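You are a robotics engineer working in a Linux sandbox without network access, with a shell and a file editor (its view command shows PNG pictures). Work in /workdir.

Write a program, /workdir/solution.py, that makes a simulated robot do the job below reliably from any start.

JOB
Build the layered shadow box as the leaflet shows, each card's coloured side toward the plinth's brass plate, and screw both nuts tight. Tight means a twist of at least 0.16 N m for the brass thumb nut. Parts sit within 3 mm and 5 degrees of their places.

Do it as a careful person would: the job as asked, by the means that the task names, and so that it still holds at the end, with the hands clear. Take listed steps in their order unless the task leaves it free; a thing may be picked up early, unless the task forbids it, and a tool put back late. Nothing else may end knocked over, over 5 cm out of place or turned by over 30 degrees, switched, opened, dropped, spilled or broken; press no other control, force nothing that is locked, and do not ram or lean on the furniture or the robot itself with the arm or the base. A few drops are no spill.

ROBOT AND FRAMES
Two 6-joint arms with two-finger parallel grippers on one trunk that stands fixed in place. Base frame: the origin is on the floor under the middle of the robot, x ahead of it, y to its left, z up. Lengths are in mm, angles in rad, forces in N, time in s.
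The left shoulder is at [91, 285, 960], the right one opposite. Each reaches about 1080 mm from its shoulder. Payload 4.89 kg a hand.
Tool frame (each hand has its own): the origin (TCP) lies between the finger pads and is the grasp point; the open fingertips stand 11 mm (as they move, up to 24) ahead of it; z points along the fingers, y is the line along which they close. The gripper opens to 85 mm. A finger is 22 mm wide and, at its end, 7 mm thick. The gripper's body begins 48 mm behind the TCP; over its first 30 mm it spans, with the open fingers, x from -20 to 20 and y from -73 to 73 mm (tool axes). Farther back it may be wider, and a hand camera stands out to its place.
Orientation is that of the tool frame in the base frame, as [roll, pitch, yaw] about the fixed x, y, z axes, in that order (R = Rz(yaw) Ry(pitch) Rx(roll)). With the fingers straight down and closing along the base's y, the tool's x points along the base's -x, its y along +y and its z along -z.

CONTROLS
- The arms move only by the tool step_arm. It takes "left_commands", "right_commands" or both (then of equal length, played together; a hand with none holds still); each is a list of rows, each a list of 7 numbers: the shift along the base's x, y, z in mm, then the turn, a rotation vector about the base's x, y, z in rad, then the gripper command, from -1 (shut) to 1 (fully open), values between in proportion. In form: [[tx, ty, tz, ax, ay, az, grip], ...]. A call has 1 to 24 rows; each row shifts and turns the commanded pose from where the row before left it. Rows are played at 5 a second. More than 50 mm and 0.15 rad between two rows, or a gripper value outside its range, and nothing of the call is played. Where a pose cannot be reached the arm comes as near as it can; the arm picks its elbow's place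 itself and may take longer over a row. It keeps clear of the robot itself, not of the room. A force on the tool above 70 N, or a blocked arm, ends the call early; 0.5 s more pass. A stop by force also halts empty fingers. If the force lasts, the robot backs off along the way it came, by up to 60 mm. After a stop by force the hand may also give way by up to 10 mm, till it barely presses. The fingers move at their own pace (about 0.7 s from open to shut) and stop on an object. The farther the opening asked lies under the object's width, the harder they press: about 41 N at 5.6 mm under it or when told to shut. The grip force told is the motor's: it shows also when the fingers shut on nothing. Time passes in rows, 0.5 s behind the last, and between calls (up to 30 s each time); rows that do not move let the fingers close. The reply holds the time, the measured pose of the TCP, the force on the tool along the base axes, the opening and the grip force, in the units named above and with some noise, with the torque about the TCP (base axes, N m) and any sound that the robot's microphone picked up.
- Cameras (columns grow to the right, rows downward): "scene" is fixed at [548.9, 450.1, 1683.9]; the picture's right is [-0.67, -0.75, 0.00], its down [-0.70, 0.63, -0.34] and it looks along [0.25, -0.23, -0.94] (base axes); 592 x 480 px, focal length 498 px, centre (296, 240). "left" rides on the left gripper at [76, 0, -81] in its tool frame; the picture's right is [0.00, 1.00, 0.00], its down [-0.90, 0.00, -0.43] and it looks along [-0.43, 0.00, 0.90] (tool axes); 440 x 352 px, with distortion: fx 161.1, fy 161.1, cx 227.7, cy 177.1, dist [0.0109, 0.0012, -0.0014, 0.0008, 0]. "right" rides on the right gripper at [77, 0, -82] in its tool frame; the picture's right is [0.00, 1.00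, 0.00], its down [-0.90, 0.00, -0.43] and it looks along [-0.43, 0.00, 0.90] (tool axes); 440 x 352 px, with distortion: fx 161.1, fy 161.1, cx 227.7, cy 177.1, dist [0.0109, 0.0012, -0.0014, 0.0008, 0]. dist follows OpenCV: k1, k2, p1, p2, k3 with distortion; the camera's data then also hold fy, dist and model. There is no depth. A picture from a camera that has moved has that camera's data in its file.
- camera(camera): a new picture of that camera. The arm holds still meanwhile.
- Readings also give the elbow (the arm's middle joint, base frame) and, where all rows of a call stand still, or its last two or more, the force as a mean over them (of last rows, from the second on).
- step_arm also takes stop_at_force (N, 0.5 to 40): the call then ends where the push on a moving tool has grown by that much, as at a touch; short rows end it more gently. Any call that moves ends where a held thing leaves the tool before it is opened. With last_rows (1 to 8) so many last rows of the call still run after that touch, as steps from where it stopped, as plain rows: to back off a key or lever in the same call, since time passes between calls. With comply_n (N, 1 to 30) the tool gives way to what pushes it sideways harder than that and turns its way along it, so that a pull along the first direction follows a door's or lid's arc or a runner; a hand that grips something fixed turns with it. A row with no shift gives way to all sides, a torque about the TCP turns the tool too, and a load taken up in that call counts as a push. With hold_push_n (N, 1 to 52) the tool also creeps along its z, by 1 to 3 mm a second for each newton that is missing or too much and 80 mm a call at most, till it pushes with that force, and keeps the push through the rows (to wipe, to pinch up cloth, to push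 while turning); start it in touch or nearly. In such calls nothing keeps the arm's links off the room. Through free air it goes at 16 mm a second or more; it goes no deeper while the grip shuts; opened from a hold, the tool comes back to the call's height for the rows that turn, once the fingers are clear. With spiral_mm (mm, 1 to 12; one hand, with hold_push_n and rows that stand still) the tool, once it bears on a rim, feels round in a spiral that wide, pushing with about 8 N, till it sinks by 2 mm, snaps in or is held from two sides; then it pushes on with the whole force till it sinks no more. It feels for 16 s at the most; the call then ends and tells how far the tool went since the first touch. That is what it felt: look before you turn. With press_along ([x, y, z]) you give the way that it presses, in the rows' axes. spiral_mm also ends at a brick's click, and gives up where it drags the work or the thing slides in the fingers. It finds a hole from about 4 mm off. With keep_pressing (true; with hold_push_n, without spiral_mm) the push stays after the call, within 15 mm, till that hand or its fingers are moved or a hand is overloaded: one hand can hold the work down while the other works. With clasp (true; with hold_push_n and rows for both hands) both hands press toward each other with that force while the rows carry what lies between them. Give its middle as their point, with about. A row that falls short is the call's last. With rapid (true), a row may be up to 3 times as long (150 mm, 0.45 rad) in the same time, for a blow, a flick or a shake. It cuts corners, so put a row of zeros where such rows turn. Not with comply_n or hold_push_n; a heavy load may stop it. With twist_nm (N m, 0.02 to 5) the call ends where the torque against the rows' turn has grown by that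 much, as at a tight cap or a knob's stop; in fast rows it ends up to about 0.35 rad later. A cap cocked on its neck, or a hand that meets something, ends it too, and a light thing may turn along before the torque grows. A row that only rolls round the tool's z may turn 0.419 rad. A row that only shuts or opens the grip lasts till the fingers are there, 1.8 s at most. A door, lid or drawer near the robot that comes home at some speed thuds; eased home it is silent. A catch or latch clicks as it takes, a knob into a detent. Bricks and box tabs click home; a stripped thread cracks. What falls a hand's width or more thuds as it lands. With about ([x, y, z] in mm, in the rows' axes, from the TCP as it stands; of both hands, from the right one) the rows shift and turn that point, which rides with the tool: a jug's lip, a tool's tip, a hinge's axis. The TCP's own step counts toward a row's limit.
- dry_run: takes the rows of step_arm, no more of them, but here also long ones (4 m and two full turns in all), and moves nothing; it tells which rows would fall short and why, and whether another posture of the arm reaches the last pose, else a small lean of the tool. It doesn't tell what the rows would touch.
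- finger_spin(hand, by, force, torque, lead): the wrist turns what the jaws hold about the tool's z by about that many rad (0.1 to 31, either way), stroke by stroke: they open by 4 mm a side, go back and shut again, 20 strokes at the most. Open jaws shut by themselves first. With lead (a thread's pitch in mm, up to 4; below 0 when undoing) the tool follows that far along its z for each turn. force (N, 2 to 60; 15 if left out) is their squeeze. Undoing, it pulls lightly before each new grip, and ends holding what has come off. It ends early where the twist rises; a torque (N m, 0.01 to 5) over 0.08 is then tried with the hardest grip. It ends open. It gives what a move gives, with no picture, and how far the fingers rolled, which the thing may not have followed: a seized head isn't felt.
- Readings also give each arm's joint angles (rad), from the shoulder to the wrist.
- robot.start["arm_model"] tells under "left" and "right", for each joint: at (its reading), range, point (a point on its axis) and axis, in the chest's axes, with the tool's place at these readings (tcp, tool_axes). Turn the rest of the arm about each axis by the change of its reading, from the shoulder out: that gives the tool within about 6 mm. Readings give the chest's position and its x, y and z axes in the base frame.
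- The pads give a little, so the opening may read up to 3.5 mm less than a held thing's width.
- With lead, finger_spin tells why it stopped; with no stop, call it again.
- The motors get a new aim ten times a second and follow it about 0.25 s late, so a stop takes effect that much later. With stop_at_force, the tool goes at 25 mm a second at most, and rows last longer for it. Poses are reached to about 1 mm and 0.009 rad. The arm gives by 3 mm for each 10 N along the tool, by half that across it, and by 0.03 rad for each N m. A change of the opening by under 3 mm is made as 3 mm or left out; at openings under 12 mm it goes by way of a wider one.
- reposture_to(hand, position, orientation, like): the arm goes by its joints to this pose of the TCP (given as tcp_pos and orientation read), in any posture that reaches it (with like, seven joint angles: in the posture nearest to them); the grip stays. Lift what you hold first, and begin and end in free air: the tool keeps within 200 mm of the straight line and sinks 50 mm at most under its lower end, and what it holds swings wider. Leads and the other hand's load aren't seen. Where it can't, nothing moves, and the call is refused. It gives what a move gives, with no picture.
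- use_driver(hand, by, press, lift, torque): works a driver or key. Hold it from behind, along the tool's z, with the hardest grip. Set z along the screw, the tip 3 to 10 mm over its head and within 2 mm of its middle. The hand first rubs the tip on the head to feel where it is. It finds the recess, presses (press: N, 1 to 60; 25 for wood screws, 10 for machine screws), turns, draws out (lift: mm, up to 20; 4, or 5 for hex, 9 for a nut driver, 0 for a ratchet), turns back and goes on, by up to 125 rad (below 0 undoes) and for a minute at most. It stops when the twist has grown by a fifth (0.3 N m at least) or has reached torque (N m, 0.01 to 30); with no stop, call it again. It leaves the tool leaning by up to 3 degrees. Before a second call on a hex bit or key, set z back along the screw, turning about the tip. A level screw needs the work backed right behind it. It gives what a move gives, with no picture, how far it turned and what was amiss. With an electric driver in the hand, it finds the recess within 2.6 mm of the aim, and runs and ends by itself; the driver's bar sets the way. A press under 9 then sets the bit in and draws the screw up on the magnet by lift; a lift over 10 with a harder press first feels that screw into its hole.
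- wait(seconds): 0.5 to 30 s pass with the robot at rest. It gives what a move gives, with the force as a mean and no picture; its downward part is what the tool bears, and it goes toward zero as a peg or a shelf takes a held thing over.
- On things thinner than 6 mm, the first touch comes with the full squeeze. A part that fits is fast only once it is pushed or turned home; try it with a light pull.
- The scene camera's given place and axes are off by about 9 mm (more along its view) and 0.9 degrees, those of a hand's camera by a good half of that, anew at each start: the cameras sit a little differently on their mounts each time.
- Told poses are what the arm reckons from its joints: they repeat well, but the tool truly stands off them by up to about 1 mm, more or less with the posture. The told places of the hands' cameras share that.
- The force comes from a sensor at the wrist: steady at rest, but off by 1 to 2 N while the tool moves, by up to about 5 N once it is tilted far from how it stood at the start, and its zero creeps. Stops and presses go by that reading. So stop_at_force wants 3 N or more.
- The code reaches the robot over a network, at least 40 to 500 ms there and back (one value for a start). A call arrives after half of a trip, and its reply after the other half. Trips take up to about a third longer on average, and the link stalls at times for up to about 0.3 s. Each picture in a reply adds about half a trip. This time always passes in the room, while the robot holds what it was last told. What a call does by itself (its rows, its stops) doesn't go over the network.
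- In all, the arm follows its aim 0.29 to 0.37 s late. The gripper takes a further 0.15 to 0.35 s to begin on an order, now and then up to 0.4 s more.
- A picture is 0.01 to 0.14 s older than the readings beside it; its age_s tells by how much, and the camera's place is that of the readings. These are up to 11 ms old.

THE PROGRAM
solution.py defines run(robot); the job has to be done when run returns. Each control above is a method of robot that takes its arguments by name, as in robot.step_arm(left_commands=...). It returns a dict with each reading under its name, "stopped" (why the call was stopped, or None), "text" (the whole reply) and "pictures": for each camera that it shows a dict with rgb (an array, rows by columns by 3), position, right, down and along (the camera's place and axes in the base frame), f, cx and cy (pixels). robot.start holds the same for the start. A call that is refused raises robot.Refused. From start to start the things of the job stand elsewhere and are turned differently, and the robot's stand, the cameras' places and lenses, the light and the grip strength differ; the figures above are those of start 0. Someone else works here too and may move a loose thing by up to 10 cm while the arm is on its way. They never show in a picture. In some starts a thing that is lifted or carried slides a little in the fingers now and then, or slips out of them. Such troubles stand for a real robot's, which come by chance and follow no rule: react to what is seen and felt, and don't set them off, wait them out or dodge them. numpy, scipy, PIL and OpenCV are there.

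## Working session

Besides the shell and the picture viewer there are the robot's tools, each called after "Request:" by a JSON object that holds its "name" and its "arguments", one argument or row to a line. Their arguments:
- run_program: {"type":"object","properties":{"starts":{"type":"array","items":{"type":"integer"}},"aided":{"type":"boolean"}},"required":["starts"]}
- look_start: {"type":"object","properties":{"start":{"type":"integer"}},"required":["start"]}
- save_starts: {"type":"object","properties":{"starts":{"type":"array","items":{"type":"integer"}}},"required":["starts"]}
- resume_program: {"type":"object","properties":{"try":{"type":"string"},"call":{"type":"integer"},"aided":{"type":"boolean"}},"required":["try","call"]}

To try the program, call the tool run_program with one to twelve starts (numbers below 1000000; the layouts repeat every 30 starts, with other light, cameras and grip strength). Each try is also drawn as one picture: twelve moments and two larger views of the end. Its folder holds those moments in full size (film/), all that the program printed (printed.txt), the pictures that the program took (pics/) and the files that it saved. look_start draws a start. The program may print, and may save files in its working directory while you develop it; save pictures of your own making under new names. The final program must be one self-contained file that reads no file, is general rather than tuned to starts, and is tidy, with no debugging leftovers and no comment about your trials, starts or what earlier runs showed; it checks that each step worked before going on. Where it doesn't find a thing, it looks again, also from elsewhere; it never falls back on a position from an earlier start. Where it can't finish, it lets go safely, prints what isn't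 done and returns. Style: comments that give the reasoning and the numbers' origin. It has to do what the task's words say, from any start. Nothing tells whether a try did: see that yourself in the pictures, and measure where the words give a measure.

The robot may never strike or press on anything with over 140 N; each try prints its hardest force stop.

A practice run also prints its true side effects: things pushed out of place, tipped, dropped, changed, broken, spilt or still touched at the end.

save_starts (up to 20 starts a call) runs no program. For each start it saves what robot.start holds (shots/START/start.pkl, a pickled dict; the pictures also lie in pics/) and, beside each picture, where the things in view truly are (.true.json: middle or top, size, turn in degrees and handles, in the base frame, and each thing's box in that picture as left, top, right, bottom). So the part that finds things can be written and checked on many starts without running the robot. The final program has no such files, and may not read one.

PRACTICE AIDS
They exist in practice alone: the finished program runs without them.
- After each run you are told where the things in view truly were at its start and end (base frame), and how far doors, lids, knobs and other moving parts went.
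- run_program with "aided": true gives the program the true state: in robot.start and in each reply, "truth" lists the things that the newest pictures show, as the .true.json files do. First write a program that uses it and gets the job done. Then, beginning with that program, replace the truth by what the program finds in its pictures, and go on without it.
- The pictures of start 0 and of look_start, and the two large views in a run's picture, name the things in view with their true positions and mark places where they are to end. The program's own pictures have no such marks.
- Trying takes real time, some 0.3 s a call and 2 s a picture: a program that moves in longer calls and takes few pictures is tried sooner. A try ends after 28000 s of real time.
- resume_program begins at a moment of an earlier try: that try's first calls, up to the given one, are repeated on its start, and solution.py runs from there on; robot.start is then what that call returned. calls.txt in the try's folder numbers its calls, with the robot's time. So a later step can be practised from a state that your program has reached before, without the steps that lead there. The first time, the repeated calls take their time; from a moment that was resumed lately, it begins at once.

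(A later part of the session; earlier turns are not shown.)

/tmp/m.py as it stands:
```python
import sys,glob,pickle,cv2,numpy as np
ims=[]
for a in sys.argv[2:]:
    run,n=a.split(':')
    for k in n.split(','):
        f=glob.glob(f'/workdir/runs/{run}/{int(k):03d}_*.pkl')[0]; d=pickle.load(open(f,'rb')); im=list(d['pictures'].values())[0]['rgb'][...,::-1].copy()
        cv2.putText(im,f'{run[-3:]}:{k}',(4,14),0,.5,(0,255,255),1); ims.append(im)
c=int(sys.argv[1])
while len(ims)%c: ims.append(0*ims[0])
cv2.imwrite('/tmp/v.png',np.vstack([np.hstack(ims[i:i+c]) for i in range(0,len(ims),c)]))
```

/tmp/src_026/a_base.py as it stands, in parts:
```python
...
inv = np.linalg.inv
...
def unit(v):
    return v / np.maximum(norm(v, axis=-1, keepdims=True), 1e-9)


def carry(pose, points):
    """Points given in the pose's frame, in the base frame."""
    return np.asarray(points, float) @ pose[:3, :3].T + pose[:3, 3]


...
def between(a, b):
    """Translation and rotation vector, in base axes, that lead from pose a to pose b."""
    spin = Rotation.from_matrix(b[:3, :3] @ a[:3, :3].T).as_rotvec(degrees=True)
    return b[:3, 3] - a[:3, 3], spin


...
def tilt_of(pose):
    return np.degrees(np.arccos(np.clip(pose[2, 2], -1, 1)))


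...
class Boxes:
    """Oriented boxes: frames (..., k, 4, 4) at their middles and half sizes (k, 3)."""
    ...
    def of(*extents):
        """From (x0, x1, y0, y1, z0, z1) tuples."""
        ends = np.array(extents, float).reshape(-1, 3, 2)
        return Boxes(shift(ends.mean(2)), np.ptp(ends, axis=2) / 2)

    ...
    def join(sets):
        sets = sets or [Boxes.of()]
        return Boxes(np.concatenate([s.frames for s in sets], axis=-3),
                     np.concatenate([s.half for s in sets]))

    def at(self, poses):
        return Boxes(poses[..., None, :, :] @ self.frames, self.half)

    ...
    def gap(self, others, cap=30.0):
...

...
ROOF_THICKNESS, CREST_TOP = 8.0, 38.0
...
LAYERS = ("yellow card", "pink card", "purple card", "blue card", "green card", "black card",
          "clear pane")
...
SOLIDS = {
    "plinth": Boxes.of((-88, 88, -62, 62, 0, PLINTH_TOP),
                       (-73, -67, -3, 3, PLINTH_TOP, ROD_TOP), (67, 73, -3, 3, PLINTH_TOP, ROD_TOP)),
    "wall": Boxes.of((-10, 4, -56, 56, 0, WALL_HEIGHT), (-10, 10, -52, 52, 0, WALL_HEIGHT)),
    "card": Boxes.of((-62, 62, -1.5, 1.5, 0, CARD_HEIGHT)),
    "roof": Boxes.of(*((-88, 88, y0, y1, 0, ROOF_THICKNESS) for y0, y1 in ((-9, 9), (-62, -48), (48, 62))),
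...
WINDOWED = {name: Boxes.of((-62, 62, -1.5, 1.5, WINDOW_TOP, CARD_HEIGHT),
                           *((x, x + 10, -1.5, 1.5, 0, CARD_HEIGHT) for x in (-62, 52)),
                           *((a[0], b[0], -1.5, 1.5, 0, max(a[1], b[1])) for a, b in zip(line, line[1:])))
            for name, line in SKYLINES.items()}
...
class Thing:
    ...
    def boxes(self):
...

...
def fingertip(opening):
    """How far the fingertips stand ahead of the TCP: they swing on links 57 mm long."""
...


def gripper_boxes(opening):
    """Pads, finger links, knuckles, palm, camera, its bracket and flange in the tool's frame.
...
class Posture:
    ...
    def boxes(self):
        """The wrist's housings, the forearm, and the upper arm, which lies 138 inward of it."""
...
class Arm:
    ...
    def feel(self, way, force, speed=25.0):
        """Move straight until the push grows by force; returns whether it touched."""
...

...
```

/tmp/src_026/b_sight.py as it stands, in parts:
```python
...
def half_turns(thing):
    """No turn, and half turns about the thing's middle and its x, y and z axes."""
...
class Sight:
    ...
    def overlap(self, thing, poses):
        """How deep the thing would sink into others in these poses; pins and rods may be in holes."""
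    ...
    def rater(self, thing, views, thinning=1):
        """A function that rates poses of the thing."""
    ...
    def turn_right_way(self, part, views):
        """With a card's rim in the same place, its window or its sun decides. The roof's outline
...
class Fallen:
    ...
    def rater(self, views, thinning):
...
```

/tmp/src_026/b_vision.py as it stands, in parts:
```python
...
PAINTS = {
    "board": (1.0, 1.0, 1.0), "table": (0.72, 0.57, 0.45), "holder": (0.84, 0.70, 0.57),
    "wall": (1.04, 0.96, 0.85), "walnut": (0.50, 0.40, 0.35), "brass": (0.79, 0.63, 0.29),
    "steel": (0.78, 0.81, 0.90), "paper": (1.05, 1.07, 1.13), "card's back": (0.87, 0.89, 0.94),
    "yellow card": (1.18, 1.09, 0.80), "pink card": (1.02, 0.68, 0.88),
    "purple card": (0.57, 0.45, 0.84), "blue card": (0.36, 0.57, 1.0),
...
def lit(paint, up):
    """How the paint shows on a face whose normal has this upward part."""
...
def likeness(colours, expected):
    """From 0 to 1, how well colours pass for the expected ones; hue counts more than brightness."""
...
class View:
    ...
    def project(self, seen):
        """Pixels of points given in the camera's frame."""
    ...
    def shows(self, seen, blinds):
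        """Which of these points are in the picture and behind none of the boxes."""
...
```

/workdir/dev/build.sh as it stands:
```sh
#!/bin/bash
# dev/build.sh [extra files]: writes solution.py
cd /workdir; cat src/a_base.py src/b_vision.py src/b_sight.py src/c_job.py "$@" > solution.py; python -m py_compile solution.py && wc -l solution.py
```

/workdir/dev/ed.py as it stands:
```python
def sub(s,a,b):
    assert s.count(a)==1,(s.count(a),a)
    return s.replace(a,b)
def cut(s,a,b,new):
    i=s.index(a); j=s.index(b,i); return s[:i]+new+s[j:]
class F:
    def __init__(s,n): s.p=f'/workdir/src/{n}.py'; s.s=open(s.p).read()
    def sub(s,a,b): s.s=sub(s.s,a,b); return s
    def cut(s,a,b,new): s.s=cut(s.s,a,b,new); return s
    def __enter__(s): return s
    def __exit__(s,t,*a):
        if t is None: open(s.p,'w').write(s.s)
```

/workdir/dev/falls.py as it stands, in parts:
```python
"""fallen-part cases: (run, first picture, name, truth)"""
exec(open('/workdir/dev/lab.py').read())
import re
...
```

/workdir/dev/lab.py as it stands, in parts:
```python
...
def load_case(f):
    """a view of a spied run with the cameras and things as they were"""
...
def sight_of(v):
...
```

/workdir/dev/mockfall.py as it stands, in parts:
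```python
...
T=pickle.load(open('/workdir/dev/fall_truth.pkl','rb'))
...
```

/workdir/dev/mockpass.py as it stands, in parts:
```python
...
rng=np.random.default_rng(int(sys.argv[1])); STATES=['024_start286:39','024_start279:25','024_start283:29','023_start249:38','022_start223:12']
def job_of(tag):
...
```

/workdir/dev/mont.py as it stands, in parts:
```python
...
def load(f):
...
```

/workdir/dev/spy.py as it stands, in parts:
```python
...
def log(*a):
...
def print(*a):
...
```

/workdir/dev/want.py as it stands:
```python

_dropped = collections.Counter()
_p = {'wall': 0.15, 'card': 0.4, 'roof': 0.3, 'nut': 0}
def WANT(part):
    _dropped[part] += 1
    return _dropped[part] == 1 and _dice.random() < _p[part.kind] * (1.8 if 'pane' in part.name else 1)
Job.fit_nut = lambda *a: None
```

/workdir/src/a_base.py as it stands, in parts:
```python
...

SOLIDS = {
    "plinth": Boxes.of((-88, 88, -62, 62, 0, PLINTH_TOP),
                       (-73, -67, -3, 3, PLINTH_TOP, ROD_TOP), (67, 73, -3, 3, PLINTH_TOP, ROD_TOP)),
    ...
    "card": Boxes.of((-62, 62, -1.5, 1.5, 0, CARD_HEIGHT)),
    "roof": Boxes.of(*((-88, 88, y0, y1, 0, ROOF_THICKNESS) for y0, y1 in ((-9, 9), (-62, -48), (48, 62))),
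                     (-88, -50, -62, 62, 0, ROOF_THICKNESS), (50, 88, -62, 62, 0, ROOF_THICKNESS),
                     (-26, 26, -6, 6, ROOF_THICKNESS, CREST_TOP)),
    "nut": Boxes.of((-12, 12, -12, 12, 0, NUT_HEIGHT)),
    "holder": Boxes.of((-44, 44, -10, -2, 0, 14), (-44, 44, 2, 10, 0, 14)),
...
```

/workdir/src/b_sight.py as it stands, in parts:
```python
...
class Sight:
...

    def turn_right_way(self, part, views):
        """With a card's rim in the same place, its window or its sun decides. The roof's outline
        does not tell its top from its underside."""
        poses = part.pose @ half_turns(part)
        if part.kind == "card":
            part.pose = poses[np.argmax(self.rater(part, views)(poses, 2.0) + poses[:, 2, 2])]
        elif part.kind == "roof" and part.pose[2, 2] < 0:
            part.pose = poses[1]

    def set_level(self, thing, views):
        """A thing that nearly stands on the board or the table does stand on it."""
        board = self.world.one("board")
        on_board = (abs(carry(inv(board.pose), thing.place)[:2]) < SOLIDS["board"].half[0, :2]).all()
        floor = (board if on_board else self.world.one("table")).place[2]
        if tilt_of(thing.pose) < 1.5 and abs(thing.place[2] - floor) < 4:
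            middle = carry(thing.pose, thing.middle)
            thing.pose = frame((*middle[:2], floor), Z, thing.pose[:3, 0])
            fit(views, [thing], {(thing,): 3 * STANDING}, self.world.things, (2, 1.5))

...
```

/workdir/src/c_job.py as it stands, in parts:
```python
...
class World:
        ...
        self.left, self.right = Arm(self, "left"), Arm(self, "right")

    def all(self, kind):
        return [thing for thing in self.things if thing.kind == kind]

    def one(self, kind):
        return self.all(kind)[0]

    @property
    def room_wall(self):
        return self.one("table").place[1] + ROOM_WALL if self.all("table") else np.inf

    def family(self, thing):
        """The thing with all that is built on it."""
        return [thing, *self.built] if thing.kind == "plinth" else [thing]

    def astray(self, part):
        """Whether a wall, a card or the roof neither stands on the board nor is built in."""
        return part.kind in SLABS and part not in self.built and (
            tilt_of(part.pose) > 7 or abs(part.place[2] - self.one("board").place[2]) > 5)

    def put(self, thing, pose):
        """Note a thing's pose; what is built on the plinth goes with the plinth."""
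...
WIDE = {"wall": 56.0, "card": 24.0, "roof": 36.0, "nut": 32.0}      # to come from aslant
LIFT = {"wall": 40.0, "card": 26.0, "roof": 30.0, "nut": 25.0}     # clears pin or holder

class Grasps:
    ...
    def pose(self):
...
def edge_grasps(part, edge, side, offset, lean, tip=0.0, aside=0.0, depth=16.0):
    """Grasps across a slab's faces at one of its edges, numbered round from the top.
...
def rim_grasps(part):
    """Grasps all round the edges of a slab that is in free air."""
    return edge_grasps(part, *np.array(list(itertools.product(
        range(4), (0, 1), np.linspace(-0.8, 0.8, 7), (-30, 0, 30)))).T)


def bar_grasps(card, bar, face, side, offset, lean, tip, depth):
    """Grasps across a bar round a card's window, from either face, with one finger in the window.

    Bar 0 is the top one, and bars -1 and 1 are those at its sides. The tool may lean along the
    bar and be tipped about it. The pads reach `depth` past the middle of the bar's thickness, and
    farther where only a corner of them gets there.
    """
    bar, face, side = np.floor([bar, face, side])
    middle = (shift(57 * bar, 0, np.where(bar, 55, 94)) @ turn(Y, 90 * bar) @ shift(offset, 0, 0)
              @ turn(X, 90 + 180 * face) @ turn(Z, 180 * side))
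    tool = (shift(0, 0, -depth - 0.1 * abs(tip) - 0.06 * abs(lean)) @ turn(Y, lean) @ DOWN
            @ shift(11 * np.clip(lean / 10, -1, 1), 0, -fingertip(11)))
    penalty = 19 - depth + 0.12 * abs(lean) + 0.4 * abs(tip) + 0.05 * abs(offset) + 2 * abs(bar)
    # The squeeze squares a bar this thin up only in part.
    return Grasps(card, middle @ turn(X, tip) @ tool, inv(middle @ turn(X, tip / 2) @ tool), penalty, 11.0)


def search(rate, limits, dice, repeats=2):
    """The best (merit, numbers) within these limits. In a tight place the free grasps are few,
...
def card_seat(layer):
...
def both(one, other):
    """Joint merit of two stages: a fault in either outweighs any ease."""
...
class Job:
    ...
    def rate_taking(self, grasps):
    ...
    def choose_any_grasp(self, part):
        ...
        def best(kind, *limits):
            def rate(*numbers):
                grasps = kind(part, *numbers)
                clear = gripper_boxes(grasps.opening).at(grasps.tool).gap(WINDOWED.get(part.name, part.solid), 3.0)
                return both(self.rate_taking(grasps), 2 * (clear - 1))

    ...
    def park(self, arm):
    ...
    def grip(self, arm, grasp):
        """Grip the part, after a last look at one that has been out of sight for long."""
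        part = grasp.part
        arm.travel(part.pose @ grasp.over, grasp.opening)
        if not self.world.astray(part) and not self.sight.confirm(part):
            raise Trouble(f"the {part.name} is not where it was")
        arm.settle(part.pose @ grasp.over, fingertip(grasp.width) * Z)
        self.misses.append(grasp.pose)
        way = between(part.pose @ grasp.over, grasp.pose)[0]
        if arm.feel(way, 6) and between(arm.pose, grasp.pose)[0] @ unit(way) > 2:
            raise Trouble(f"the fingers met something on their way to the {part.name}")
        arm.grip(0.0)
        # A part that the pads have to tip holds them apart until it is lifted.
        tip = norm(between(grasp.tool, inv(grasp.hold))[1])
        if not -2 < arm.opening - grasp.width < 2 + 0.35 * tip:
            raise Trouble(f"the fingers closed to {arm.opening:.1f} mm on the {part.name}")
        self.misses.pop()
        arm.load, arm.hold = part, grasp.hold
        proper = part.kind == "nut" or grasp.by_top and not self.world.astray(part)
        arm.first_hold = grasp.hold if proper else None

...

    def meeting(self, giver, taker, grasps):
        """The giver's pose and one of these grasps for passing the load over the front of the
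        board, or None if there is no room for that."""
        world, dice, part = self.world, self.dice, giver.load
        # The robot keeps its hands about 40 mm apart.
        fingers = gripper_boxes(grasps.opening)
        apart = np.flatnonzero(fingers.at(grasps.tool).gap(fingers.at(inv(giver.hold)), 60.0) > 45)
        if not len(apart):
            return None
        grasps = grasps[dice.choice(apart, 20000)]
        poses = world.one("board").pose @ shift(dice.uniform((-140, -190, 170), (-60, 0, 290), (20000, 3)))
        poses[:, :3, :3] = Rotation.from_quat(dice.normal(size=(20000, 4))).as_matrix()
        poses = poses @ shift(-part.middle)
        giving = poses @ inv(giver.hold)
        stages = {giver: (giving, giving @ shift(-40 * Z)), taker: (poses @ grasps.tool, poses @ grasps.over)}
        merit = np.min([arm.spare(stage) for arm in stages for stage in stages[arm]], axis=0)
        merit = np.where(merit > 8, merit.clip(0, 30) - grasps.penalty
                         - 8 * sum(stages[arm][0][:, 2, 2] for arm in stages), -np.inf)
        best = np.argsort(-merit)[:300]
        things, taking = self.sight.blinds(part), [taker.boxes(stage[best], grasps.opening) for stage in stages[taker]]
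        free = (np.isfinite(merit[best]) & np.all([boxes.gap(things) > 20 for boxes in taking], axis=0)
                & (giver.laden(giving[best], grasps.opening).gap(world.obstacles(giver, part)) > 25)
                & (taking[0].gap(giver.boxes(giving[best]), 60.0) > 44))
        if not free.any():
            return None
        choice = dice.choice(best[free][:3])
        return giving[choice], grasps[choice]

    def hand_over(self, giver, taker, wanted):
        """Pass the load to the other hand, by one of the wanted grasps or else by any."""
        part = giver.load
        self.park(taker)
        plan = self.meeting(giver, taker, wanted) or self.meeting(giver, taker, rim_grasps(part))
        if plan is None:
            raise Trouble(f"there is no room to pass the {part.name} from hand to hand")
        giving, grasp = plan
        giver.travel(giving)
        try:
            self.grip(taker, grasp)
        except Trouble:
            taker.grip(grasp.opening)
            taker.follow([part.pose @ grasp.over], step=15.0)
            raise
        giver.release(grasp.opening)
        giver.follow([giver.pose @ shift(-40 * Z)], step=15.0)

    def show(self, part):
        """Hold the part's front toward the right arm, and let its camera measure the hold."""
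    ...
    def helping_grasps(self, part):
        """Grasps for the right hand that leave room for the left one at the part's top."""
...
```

```bash
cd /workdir
for s in 343 348 347; do echo == $s; grep -n -A12 "^DROP" runs/026_start$s/log.txt | tail -13 | cut -c1-210 | grep -v PRINT | grep -E "DROP|GRIP|measure_hold| find "; done; echo == 349;  grep -A22 "^DROP" runs/026_start349/log.txt | cut -c1-200 | grep -v PRINT
```

```text
== 343
29:DROP pink card row 18 foot [806.3 256.6 910.9]
33-t=319 #28 find True pink card [787.2 141.9 767.7] yaw -59.3 tilt 89.8 | err [ 0.2 -0.1  1.7] yaw -59.0 tilt 90 sup 0.68  (102s)
35-t=372 GRIP left pink card top=False w=11.0 tip 0 at [ 6.5 -7.8 94. ] z [ -0.  -0. -10.] left [ 0.1  0.3 -0.5] opening 11.9 F [0.6 0.5 0.7]
38-t=405 #30 measure_hold  pink card [ 648.9  281.6 1021.1] yaw 60.5 tilt 91.6 | err [-0.1 -0.4  1.1] yaw 60.0 tilt 90 sup 0.57  (29s)
== 348
58:DROP blue card row 4 foot [926.8 133.2 892.7]
62-t=773 #64 find True blue card [972.3  43.6 787.1] yaw -89.9 tilt 63.4 | err [-0.7 -0.4  0.1] yaw -90.0 tilt 64 sup 0.66  (140s)
64-t=822 GRIP left blue card top=False w=11.0 tip 3 at [23.5  6.7 94.4] z [ 5.4 -2.3 -8.1] left [-0.2 -0.5  0.4] opening 12.2 F [0.9 1.4 2. ]
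67-t=841 #66 measure_hold  blue card [ 677.   260.5 1032.3] yaw -139.6 tilt 97.8 | err [-0.  -0.5  0.3] yaw -140.0 tilt 97 sup 0.53  (23s)
== 347
55:DROP purple card row 6 foot [888.6 319.7 911.1]
59-t=605 #49 find True purple card [930.2 432.6 767. ] yaw -0.3 tilt 91.6 | err [0.2 0.6 1. ] yaw 0.0 tilt 90 sup 0.57  (109s)
61-t=664 GRIP left purple card top=False w=11.0 tip 9 at [26.7  6.1 95. ] z [ 2.5  2.8 -9.2] left [-0.1  0.5  0.4] opening 12.3 F [0.5 0.  0.7]
64-t=708 #51 measure_hold  purple card [ 693.7  266.6 1040.6] yaw -159.5 tilt 105.9 | err [-0.3  0.6 -0.4] yaw -160.0 tilt 106 sup 0.49  (68s)
== 349
DROP roof row 8 foot [854.9 354.8 905.6]
t=525 #57 height_over_seat inf roof [854.4 354.8 889. ] yaw -90.1 tilt 0.0 | err [167.4  -6.2 120. ] yaw -89.0 tilt 152 sup 0.15  (6s)
t=577 #63 match  roof [671.7 360.3 795.1] yaw 91.2 tilt 27.9 | err [-15.3  -0.7  26.1] yaw -89.0 tilt 152 sup 0.15  (33s)
t=614 #65 match  roof [671.8 360.1 795.2] yaw -88.7 tilt 27.9 | err [-15.2  -0.9  26.2] yaw -89.0 tilt 152 sup 0.15  (52s)
t=614 #65 find True roof [671.8 360.1 795.2] yaw -88.7 tilt 27.9 | err [-15.2  -0.9  26.2] yaw -89.0 tilt 152 sup 0.66  (198s)
t=614 #65 find_again  roof [671.8 360.1 795.2] yaw -88.7 tilt 27.9 | err [-15.2  -0.9  26.2] yaw -89.0 tilt 152 sup 0.66  (205s)
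t=646 GRIP left roof top=True w=12.0 tip 0 at [ 0.   0.  15.2] z [ 4.7  0.1 -8.8] left [ 1.   0.6 -0.2] opening 0.0 F [ 0.1 -0.6 -0.4]
t=676 #71 match  roof [672.  360.2 795.5] yaw -88.7 tilt 28.0 | err [-15.   -0.8  26.5] yaw -89.0 tilt 152 sup 0.66  (24s)
t=712 #73 match  roof [672.  360.2 795.3] yaw -88.7 tilt 27.9 | err [-15.   -0.8  26.3] yaw -89.0 tilt 152 sup 0.66  (48s)
t=712 #73 find True roof [672.  360.2 795.3] yaw -88.7 tilt 27.9 | err [-15.   -0.8  26.3] yaw -89.0 tilt 152 sup 0.60  (153s)
t=712 #73 find_again  roof [672.  360.2 795.3] yaw -88.7 tilt 27.9 | err [-15.   -0.8  26.3] yaw -89.0 tilt 152 sup 0.60  (158s)
t=761 GRIP left roof top=True w=12.0 tip 0 at [ 0.   0.  15.2] z [ 4.7  0.1 -8.8] left [-0.1  0.4  0.5] opening 0.0 F [-0.1 -0.7 -0.8]
t=789 #79 match  roof [671.3 360.6 794.9] yaw 91.4 tilt 28.1 | err [-15.7  -0.4  25.9] yaw -89.0 tilt 152 sup 0.60  (57s)
t=825 #81 match  roof [671.3 360.5 794.8] yaw -88.7 tilt 28.0 | err [-15.7  -0.5  25.8] yaw -89.0 tilt 152 sup 0.60  (38s)
t=825 #81 find True roof [671.3 360.5 794.8] yaw -88.7 tilt 28.0 | err [-15.7  -0.5  25.8] yaw -89.0 tilt 152 sup 0.66  (215s)
t=825 #81 find_again  roof [671.3 360.5 794.8] yaw -88.7 tilt 28.0 | err [-15.7  -0.5  25.8] yaw -89.0 tilt 152 sup 0.66  (221s)
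t=870 GRIP left roof top=True w=12.0 tip 0 at [ 3.7  0.  15.9] z [ 4.5 -3.3 -8.3] left [ 1.  -0.3 -0.1] opening 0.0 F [ 0.4 -0.6 -1. ]
t=899 #87 match  roof [671.1 398.3 795.3] yaw -88.7 tilt 27.9 | err [-15.9  37.3  26.3] yaw -89.0 tilt 152 sup 0.66  (32s)
t=935 #89 match  roof [671.8 360.1 795.1] yaw 91.3 tilt 27.9 | err [-15.2  -0.9  26.1] yaw -89.0 tilt 152 sup 0.66  (34s)
```

```bash
cd /workdir; grep -A100 "^DROP green" runs/026_start336/log.txt | cut -c1-190 | grep -E "DROP|GRIP| find |stopped" | head -24; echo; grep -A60 "^DROP yellow" runs/026_start330/log.txt | cut -c1-190 | grep -E "DROP|GRIP| find |stopped" | head -16
```

```text
DROP green card row 1 foot [770.6 434.7 794.3]
t=772 #66 find True green card [796.4 437.7 762.5] yaw -92.0 tilt 88.8 | err [ 1.4 -0.3  1.5] yaw -92.0 tilt 90 sup 0.66  (142s)
   t=817.9 stopped: stopped in row 6 (left hand): the force on the tool changed by as much as was asked; the c tcp [770.5 380.4 788.4]
t=818 GRIP left green card top=False w=11.0 tip 3 at [57.  -0.9 76.5] z [ -0.7   0.7 -10. ] left [ -0.9   0.4 -11.9] opening 23.9 F [-1.3  0.1  2.4]
t=882 #74 find True green card [796.3 438.  762.6] yaw -92.0 tilt 88.5 | err [ 1.3 -0.   1.6] yaw -92.0 tilt 90 sup 0.61  (120s)
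   t=937.7 stopped: stopped in row 5 (left hand): the force on the tool changed by as much as was asked; the c tcp [768.7 385.8 790.2]
t=938 GRIP left green card top=False w=11.0 tip 8 at [57.2 -1.7 76.2] z [  0.   -0.9 -10. ] left [ -0.7  -1.1 -14.3] opening 23.9 F [-0.4  0.1  2.4]
t=1010 #82 find True green card [796.4 437.8 762.7] yaw -92.0 tilt 88.5 | err [ 1.4 -0.2  1.7] yaw -92.0 tilt 90 sup 0.61  (122s)
   t=1051.8 stopped: stopped in row 6 (left hand): the force on the tool changed by as much as was asked; the c tcp [770.4 379.8 788.8]
t=1052 GRIP left green card top=False w=11.0 tip 3 at [57.1 -1.  76.5] z [ -0.6   0.5 -10. ] left [ -1.1   1.5 -11.7] opening 23.9 F [-1.4  0.4  2.2]
t=1110 #90 find True green card [796.4 437.9 762.6] yaw -92.0 tilt 88.6 | err [ 1.4 -0.1  1.6] yaw -92.0 tilt 90 sup 0.59  (90s)
   t=1153.8 stopped: stopped in row 6 (left hand): the force on the tool changed by as much as was asked; the c tcp [770.1 379.4 788.3]
t=1154 GRIP left green card top=False w=11.0 tip 3 at [57.  -0.8 76.5] z [-0.7  0.8 -9.9] left [ -0.6   1.5 -11.8] opening 23.9 F [-1.7  0.   3.2]
t=1211 #98 find True green card [796.3 438.3 762.2] yaw -91.9 tilt 89.2 | err [1.3 0.3 1.2] yaw -92.0 tilt 90 sup 0.61  (79s)
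t=1262 GRIP left green card top=False w=11.0 tip 7 at [57.2 -1.7 76.3] z [  0.   -0.8 -10. ] left [-0.2 -0.4 -1.5] opening 0.0 F [-1.1  1.2  4.2]
t=1330 #106 find True green card [795.7 434.1 763. ] yaw -91.1 tilt 88.6 | err [0.7 0.1 2. ] yaw -91.0 tilt 90 sup 0.59  (86s)
   t=1372.1 stopped: stopped in row 7 (left hand): the force on the tool changed by as much as was asked; the c tcp [769.2 376.5 779.3]
t=1374 GRIP left green card top=False w=11.0 tip 3 at [57.1 -1.  76.4] z [ -0.5   0.5 -10. ] left [ 0.1  0.5 -1.7] opening 0.0 F [-0.1 -0.3  0.6]
t=1429 #114 find True green card [795.8 434.  762.9] yaw -91.1 tilt 88.3 | err [0.8 0.  1.9] yaw -91.0 tilt 90 sup 0.65  (83s)
t=1476 GRIP left green card top=False w=11.0 tip 1 at [57.   0.5 76.2] z [ 1.3  2.1 -9.7] left [-0.2 -0.2 -0.2] opening 0.0 F [-0.3 -1.   2. ]
t=1529 #122 find True green card [796.1 434.2 762.3] yaw -91.1 tilt 88.8 | err [1.1 0.2 1.3] yaw -91.0 tilt 90 sup 0.63  (70s)
   t=1572.8 stopped: stopped in row 7 (left hand): the force on the tool changed by as much as was asked; the c tcp [770.9 376.3 788.7]
t=1573 GRIP left green card top=False w=11.0 tip 4 at [57.1 -1.  76.5] z [ -0.6   0.4 -10. ] left [ -0.9   1.2 -12.4] opening 23.9 F [-0.8 -0.2  2.2]
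t=1631 #130 find True green card [795.9 434.2 762.4] yaw -91.2 tilt 88.5 | err [0.9 0.2 1.4] yaw -91.0 tilt 90 sup 0.63  (83s)

DROP yellow card row 10 foot [873.7 295.4 902.9]
t=289 #23 find True yellow card [993.2 245.8 795.6] yaw 179.9 tilt 89.6 | err [0.2 0.8 0.6] yaw 180.0 tilt 90 sup 0.70  (123s)
t=352 #29 find True yellow card [992.7 245.9 795.4] yaw 179.9 tilt 89.8 | err [-0.3  0.9  0.4] yaw 180.0 tilt 90 sup 0.65  (98s)
t=428 #37 find True yellow card [992.8 245.8 795.9] yaw 179.8 tilt 90.1 | err [-0.2  0.8  0.9] yaw 180.0 tilt 90 sup 0.70  (105s)
t=489 #43 find True yellow card [992.9 245.9 795.4] yaw 179.9 tilt 89.8 | err [-0.1  0.9  0.4] yaw 180.0 tilt 90 sup 0.61  (100s)
t=563 #51 find True yellow card [992.8 245.8 795.8] yaw 179.9 tilt 90.3 | err [-0.2  0.8  0.8] yaw 180.0 tilt 90 sup 0.68  (122s)
   t=590.3 stopped: stopped in row 7 (left hand): the force on the tool changed by as much as was asked; the c tcp [993.7 189.8 823.6]
t=590 GRIP left yellow card top=False w=3 tip 55 at [-13.4   0.   94.8] z [ 4.1  5.1 -7.6] left [-0.2  1.  -2.8] opening 23.9 F [-1.1 -1.  -0.5]
t=660 #59 find True yellow card [992.4 246.7 794.5] yaw -179.9 tilt 89.7 | err [-0.6  0.7  0.5] yaw -180.0 tilt 90 sup 0.61  (124s)
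t=747 #65 find True yellow card [992.9 246.5 794.5] yaw 180.0 tilt 89.9 | err [-0.1  0.5  0.5] yaw -180.0 tilt 90 sup 0.66  (195s)
t=824 #73 find True yellow card [992.6 246.6 794.7] yaw 179.9 tilt 90.2 | err [-0.4  0.6  0.7] yaw -180.0 tilt 90 sup 0.65  (113s)
t=881 #79 find True yellow card [992.5 246.7 794.2] yaw -179.8 tilt 89.6 | err [-0.5  0.7  0.2] yaw -180.0 tilt 90 sup 0.64  (73s)
t=956 #87 find True yellow card [992.7 246.7 794.7] yaw 179.9 tilt 90.1 | err [-0.3  0.7  0.7] yaw -180.0 tilt 90 sup 0.68  (114s)
t=990 GRIP left yellow card top=False w=3 tip 55 at [-9.7  0.  94.9] z [ 3.8  5.  -7.8] left [ 0.7  1.2 -2.9] opening 8.8 F [ 0.3 -2.7  3.1]
t=1036 GRIP right yellow card top=False w=3 tip 0 at [-46.1   0.   16.4] z [ 8.1  4.6 -3.7] left [ 0.1 -0.1 -0.6] opening 3.1 F [ 0.3  1.  -1.7]
t=1059 GRIP left yellow card top=True w=3.0 tip 0 at [ 2.6 -0.  79.3] z [ 0.1 -5.5 -8.4] left [-0.5 -0.1 -0.2] opening 2.9 F [ 1.6 -0.2  0.2]
```

```bash
cd /workdir; export OMP_NUM_THREADS=1 OPENBLAS_NUM_THREADS=1; sed -n 60,90p dev/lab.py | grep -A14 "def sight_of"; cat dev/mockpass.py | head -24; python /tmp/m.py 3 026_start336:65,66,74
```

```text
def sight_of(v):
    S=replay_sight([]); w=S.world; d=v.d; w.readings=d['state']; w.things=[Thing(*t) for t in d['things']]; w.built={w.things[i]:s for i,s in d['built'].items()}
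    for k,(p,wh) in d['cameras'].items(): S.cameras[k].pose,S.cameras[k].white=p,wh
    return S
def truth_things(v): return [Thing(t_kind(t)[1],t_kind(t)[0],t_pose(t)) for t in v.d['truth'] if t_kind(t)[0]]
def crop(v,point,half=24,s=5):
    p=v.project(carry(inv(v.pose),point)); M=np.array([[s,0,s*(half-p[0])],[0,s,s*(half-p[1])]],float)
    return (cv2.warpAffine(v.light,M,(2*half*s,2*half*s),flags=cv2.INTER_CUBIC).clip(0,1)**(1/2.2)*255).astype(np.uint8)[...,::-1].copy()
"""kinematic test of the regrasp from random makeshift holds: mockpass.py seed count"""
src=open('/workdir/dev/mockfall.py').read().split("def case")[0]; exec(src)
rng=np.random.default_rng(int(sys.argv[1])); STATES=['024_start286:39','024_start279:25','024_start283:29','023_start249:38','022_start223:12']
def job_of(tag):
    run,n=tag.split(':'); S0=sight_of(load_case(glob.glob(f'/workdir/runs/{run}/{int(n):03d}_*.pkl')[0])); w0=S0.world
    rb=M(w0.readings); rb.next=[]; J=Job(rb); w=J.world; w.things=w0.things; w.built=w0.built; S=J.sight
    S.look=lambda hand='left':type('V',(),{'pose':getattr(w,hand).pose@CAMERA})()
    S.calibrate_right=lambda v:None; S.match=lambda *a:True; S.confirm=S.check_load=lambda *a:True; S.height_over_seat=lambda *a:0
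    g=J.grip; J.grips=[]
    def grip(arm,gr):
        st=arm.settle
        def settle(*a): st(*a); rb.next=[gr.width]
        arm.settle=settle
        try: g(arm,gr)
        finally: del arm.settle
        J.grips.append(arm.hand[0])
    J.grip=grip; return J,rb
if __name__=='__main__':
  for k in range(int(sys.argv[2])):
    tag=STATES[k%len(STATES)]; J,rb=job_of(tag); w=J.world; J.dice=rng; kind=rng.choice(['card','card','card','wall','roof'])
    free=[t for t in w.all(kind) if t not in w.built] or [w.all(kind)[-1]]; p=free[0]; w.built.pop(p,None)
    J.seats={p:card_seat(LAYERS.index(p.name)) if kind=='card' else inv(J.plinth.pose)@(p.pose if abs(p.place[2]-769)<3 else J.plinth.pose@wall_seat(1)) if kind=='wall' else ROOF_SEAT}
    if not len(J.fitting_grasps(p).tool): continue
    g=edge_grasps(p,*rng.uniform((0,0,-1,-50,0,0,6),(4,2,1,50,0,0,16)))
```

View /tmp/v.png

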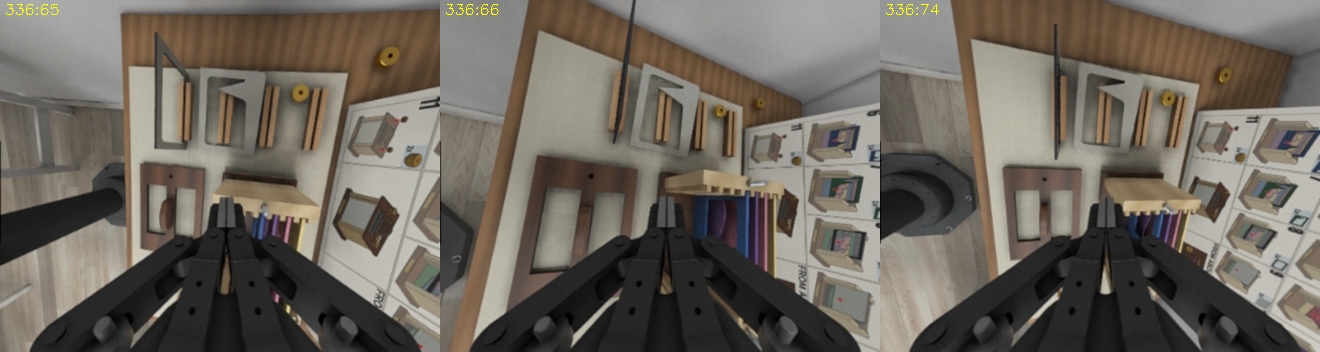

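```bash
cd /workdir; export OMP_NUM_THREADS=1 OPENBLAS_NUM_THREADS=1
cat > /tmp/t2.py <<'EOF'
exec(open('/workdir/dev/mockpass.py').read().split("if __name__")[0].replace("int(sys.argv[1])","0"))
for tag in ('026_start343:30','026_start348:66','026_start347:51'):
    J,rb=job_of(tag); w=J.world; run,n=tag.split(':'); d=pickle.load(open(glob.glob(f'/workdir/runs/{run}/{int(n):03d}_*.pkl')[0],'rb'))
    p=w.things[d['load']]; w.left.load=p; w.left.hold=d['hold']; J.seats={p:card_seat(LAYERS.index(p.name))}
    J.park(J.helper); g=rim_grasps(p); f=gripper_boxes(g.opening); gap=f.at(g.tool).gap(f.at(inv(d['hold'])),60.)
    print(tag,'apart',(gap>45).sum(),np.sort(gap)[-5:].round(),len(J.helping_grasps(p).tool),[J.meeting(w.left,w.right,x) is not None for x in (J.helping_grasps(p),g)])
EOF
python /tmp/t2.py; grep -h "GRIP" runs/02[2-6]_*/log.txt | grep -A1 -E "left .* w=1[12]" | grep -E "w=1[12].0 tip [0-9]+ at|right" | grep -v "opening 0.0\|opening 23\|roof" | cut -c1-110 | tail -22
```

```text
026_start343:30 apart 0 [35. 35. 35. 36. 36.] 130 [False, False]
026_start348:66 apart 0 [37. 38. 38. 42. 42.] 130 [False, False]
026_start347:51 apart 0 [43. 43. 43. 43. 43.] 128 [False, False]
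t=656 GRIP left blue card top=False w=12.0 tip 0 at [-0.4  7.3 94. ] z [ 1.4 -3.  -9.4] left [ 0.   0.  -0.1] 
t=709 GRIP right blue card top=False w=3 tip 0 at [48.2 -0.  24.3] z [ 4.3  5.2 -7.4] left [ 0.1 -0.5  0.5] op
t=1673 GRIP left black card top=False w=12.0 tip 0 at [28.9  4.5 94. ] z [  0.1  -0.9 -10. ] left [ 0.4  0.2 -
t=1721 GRIP right black card top=False w=3 tip 0 at [-48.2   0.   24.3] z [ 5.3  2.6 -8.1] left [-1.   0.3  0.
t=372 GRIP left pink card top=False w=11.0 tip 0 at [ 6.5 -7.8 94. ] z [ -0.  -0. -10.] left [ 0.1  0.3 -0.5] 
t=664 GRIP left purple card top=False w=11.0 tip 9 at [26.7  6.1 95. ] z [ 2.5  2.8 -9.2] left [-0.1  0.5  0.4
t=822 GRIP left blue card top=False w=11.0 tip 3 at [23.5  6.7 94.4] z [ 5.4 -2.3 -8.1] left [-0.2 -0.5  0.4] 
```

```bash
cd /workdir; export OMP_NUM_THREADS=1 OPENBLAS_NUM_THREADS=1
cat > /tmp/t3.py <<'EOF'
exec(open('/workdir/dev/lab.py').read())
p=Thing('pink card','card',np.eye(4)); f=gripper_boxes(24.); rng=np.random.default_rng(0)
B=bar_grasps(p,*rng.uniform((-1,0,0,-36,-60,-20,.4),(2,2,2,36,60,20,8),(300,7)).T*np.c_[[1,1,1,1,1,1,1]])
B0=bar_grasps(p,*rng.uniform((0,0,0,-36,-20,-20,.4),(1,2,2,36,20,20,8),(100,7)).T)
for leans,depths,off in (((-30,0,30),(16,),.8),((-30,0,30),(16,10),.8),((-45,-20,0,20,45),(16,10),.9),((-45,-20,0,20,45),(16,9),1.)):
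    N=np.array(list(itertools.product(range(4),(0,1),np.linspace(-off,off,7),leans,(0,),(0,),depths))); g=edge_grasps(p,*N.T)
    ok=f.at(g.tool).gap(SOLIDS['card'],3.)>1; G=f.at(g.tool[ok])
    print(leans,depths,off,ok.sum(),len(ok),[np.percentile([np.sort(G.gap(f.at(t),60.))[-4] for t in b.tool],(0,5,25,50)).round() for b in (B,B0)])
EOF
python /tmp/t3.py
```

```text
(-30, 0, 30) (16,) 0.8 168 168 [array([20., 35., 49., 60.]), array([23., 34., 42., 49.])]
(-30, 0, 30) (16, 10) 0.8 336 336 [array([27., 39., 54., 60.]), array([28., 37., 47., 55.])]
(-45, -20, 0, 20, 45) (16, 10) 0.9 556 560 [array([29., 42., 60., 60.]), array([33., 40., 48., 60.])]
(-45, -20, 0, 20, 45) (16, 9) 1.0 556 560 [array([31., 43., 60., 60.]), array([34., 42., 51., 60.])]
```

```bash
cd /workdir; export OMP_NUM_THREADS=1 OPENBLAS_NUM_THREADS=1
cat > /tmp/e3.py <<'EOF'
exec(open('/workdir/dev/ed.py').read())
with F('c_job') as f:
    f.cut('    return edge_grasps(part, *np.array(list(itertools.product(','def bar_grasps','''    grasps = edge_grasps(part, *np.array(list(itertools.product(
        range(4), (0, 1), np.linspace(-0.9, 0.9, 7), (-45, -20, 0, 20, 45), [0], [0], (16, 10)))).T)
    return grasps[grasps.clearance > 1]


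''')
    f.sub('''    @property
    def over(self):''','''    @property
    def clearance(self):
        """Between the open hand and the part itself."""
        return gripper_boxes(self.opening).at(self.tool).gap(WINDOWED.get(self.part.name, self.part.solid), 3.0)

    @property
    def over(self):''')
    f.sub('''                clear = gripper_boxes(grasps.opening).at(grasps.tool).gap(WINDOWED.get(part.name, part.solid), 3.0)
                return both(self.rate_taking(grasps), 2 * (clear - 1))''','''                return both(self.rate_taking(grasps), 2 * (grasps.clearance - 1))''')
    f.sub(' + 0.4 * abs(tip) + 0.05 * abs(offset) + 2 * abs(bar)',' + 0.4 * abs(tip)')
    f.sub('''    def meeting(self, giver, taker, grasps):
        """The giver's pose and one of these grasps for passing the load over the front of the
        board, or None if there is no room for that."""
        world, dice, part = self.world, self.dice, giver.load
        # The robot keeps its hands about 40 mm apart.
''','''    def meeting(self, giver, taker, grasps, least):
        """The giver's pose and one of these grasps for passing the load over the front of the
        board, with the hands at least so far apart, or None if there is no room for that."""
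        world, dice, part = self.world, self.dice, giver.load
''')
    f.sub('inv(giver.hold)), 60.0) > 45)','inv(giver.hold)), 60.0) > least)')
    f.sub('giver.boxes(giving[best]), 60.0) > 44))','giver.boxes(giving[best]), 60.0) > least - 1))')
    f.sub('''        plan = self.meeting(giver, taker, wanted) or self.meeting(giver, taker, rim_grasps(part))
''','''        # The robot keeps its hands about 40 mm apart; their boxes' corners may be nearer.
        plans = (self.meeting(giver, taker, grasps, least)
                 for least in (45, 40, 35, 29) for grasps in (wanted, rim_grasps(part)))
        plan = next(filter(None, plans), None)
''')
    f.sub('''        way = between(part.pose @ grasp.over, grasp.pose)[0]
        if arm.feel(way, 6) and''','''        way = between(part.pose @ grasp.over, grasp.pose)[0]
        # A bar gives the pads so little hold that they go on until they touch what it lies on.
        if arm.feel(way + 3 * (grasp.width == BAR) * unit(way), 6) and''')
    f.sub('-fingertip(11)))','-fingertip(BAR)))'); f.sub('penalty, 11.0)','penalty, BAR)')
    f.sub('LIFT = {"wall": 40.0','BAR = 11.0          # the bars round a card\'s window are 10 to 12 mm wide\nLIFT = {"wall": 40.0')
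with F('b_sight') as f:
    f.cut('    def turn_right_way(self, part, views):','    def set_level','''    def turn_right_way(self, part, views):
        """With a card's rim in the same place, its window or its sun decides. The roof's outline
        does not tell its top from its underside, but where its crest is, walnut has to show."""
        poses = part.pose @ half_turns(part)
        if part.kind == "card":
            part.pose = poses[np.argmax(self.rater(part, views)(poses, 2.0) + poses[:, 2, 2])]
        elif part.kind == "roof":
            crest = np.array(list(itertools.product((-12, 0, 12), [0], (20, 25, 30))))
            blinds, votes = Boxes.join([self.blinds(part), ROOF_PLATE.at(part.pose)]), poses[:2, 2, 2].copy()
            for view, side in itertools.product(views, (0, 1)):
                seen = carry(inv(view.pose) @ poses[side], crest)
                colours = view.colours(view.project(seen[view.shows(seen, blinds)]))
                votes[side] += (likeness(colours, lit(PAINTS["walnut"], 0.5)) - 0.6).sum()
            part.pose = poses[np.argmax(votes)]

''')
with F('a_base') as f:
    f.cut('    "roof": Boxes.of(*((-88, 88, y0','    "nut": Boxes.of','''    "roof": Boxes.join([ROOF_PLATE, Boxes.of((-26, 26, -6, 6, ROOF_THICKNESS, CREST_TOP))]),
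''')
    f.sub('SOLIDS = {\n','''ROOF_PLATE = Boxes.of(*((-88, 88, y0, y1, 0, ROOF_THICKNESS) for y0, y1 in ((-9, 9), (-62, -48), (48, 62))),
                      (-88, -50, -62, 62, 0, ROOF_THICKNESS), (50, 88, -62, 62, 0, ROOF_THICKNESS))
SOLIDS = {
''')
s=open('/workdir/dev/mockpass.py').read()
s=s.replace("    g=edge_grasps(p,*rng.uniform((0,0,-1,-50,0,0,6),(4,2,1,50,0,0,16)))","    g=bar_grasps(p,*rng.uniform((-1,0,0,-30,-40,-15,.4),(2,2,2,30,40,15,8))) if p.name in WINDOWED and len(sys.argv)>3 else edge_grasps(p,*rng.uniform((0,0,-1,-50,0,0,6),(4,2,1,50,0,0,16)))")
open('/workdir/dev/mockpass.py','w').write(s)
EOF
python /tmp/e3.py
cat > /tmp/t4.py <<'EOF'
exec(open('/workdir/dev/b5.py').read())
import inspect
src=inspect.getsource if 0 else None
for run,ns in (('026_start349',range(58,66)),('026_start349',range(66,74)),('026_start334',None),('023_start257',(59,60))):
    if ns is None:
        n=int(re.search(r'#(\d+) find True roof',open(f'/workdir/runs/{run}/log.txt').read())[1]); ns=range(n-5,n+1)
    V=[load_case(glob.glob(f'/workdir/runs/{run}/{n:03d}_*.pkl')[0]) for n in ns]; S=sight_of(V[-1])
    for v in V: v.camera=S.cameras['left']
    p=S.world.one('roof'); S.world.built.pop(p,None); T=[t for v in V for t in v.d['truth'] if 'roof' in t['name']][-1]
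    if '257' in run: p.pose=pickle.load(open('/workdir/dev/true5.pkl','rb'))[23]
    t0=tilt_of(p.pose); S.turn_right_way(p,V); print(run,round(t0),round(tilt_of(p.pose)),T['tilt'])
    crest=np.array(list(itertools.product((-12,0,12),[0],(20,25,30)))); bl=Boxes.join([S.blinds(p),ROOF_PLATE.at(p.pose)])
    for q in (p.pose@half_turns(p))[:2]:
        print('  ',[(lambda l:(len(l),round(float(l.mean()),1) if len(l) else 0))(likeness(v.colours(v.project((lambda s:s[v.shows(s,bl)])(carry(inv(v.pose)@q,crest)))),lit(PAINTS['walnut'],.5))) for v in V])
EOF
(timeout 500 python dev/mockpass.py 5 12 bar > /tmp/o2 2>&1 &); python /tmp/t4.py; sleep 150; cat /tmp/o2
```

```text
026_start349 28 152 152
   [(9, 0.3), (6, 0.2), (3, 0.3), (0, 0), (7, 0.8), (6, 0.2), (0, 0), (0, 0)]
   [(9, 0.3), (9, 0.5), (9, 0.0), (9, 0.2), (9, 0.2), (9, 0.4), (9, 0.7), (9, 0.3)]
026_start349 28 152 152
   [(0, 0), (5, 0.3), (6, 0.3), (0, 0), (0, 0), (0, 0), (0, 0), (4, 0.8)]
   [(9, 0.7), (9, 0.0), (9, 0.5), (9, 0.0), (0, 0), (0, 0), (9, 0.6), (9, 0.0)]
026_start334 0 0 0
   [(9, 0.4), (9, 0.9), (3, 0.9), (9, 0.8), (9, 0.9), (9, 0.9)]
   [(0, 0), (0, 0), (0, 0), (0, 0), (0, 0), (0, 0)]
023_start257 8 8 8
   [(9, 0.6), (9, 0.7)]
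   [(0, 0), (4, 0.0)]
.2.0.2.2.2.2.2.2.2.2.2.2
```

```bash
cd /workdir; export OMP_NUM_THREADS=1 OPENBLAS_NUM_THREADS=1
cat > /tmp/e3.py <<'EOF'
exec(open('/workdir/dev/ed.py').read())
with F('b_sight') as f:
    f.sub('''            blinds, votes = Boxes.join([self.blinds(part), ROOF_PLATE.at(part.pose)]), poses[:2, 2, 2].copy()
''','''            blinds = Boxes.join([self.blinds(part), ROOF_PLATE.at(part.pose)])
            votes = poses[:2, 2, 2] - 2 * self.overlap(part, poses[:2])
''')
    f.sub('0.5)) - 0.6).sum()','0.5)) - 0.5).sum()')
EOF
python /tmp/e3.py; (timeout 500 python dev/mockpass.py 6 15 > /tmp/o2 2>&1 &); python /tmp/t4.py | grep start; python dev/b8.py "[30,39]"; sleep 100; cat /tmp/o2; dev/build.sh dev/spy.py dev/drop.py dev/want.py; rm -rf /tmp/src_027; cp -r src /tmp/src_027
```

```text
026_start349 28 152 152
026_start349 28 152 152
026_start334 0 0 0
023_start257 8 8 8
30 302 purple [887. 436. 789.] y-90 t37 top -10 any 14.1 w11.0 tip 1 at [57.  5. 70.] z [-0.1 -0.  -1. ] 7s
39 307 black  [787. 407. 759.] y-89 t90 top -111 any 34.2 w11.0 tip 5 at [-58.   8.  29.] z [-0.   0.3 -0.9] 7s
.2.2.2.2.2.2.2.2.2.2.2.2.6.2.02884 solution.py
```

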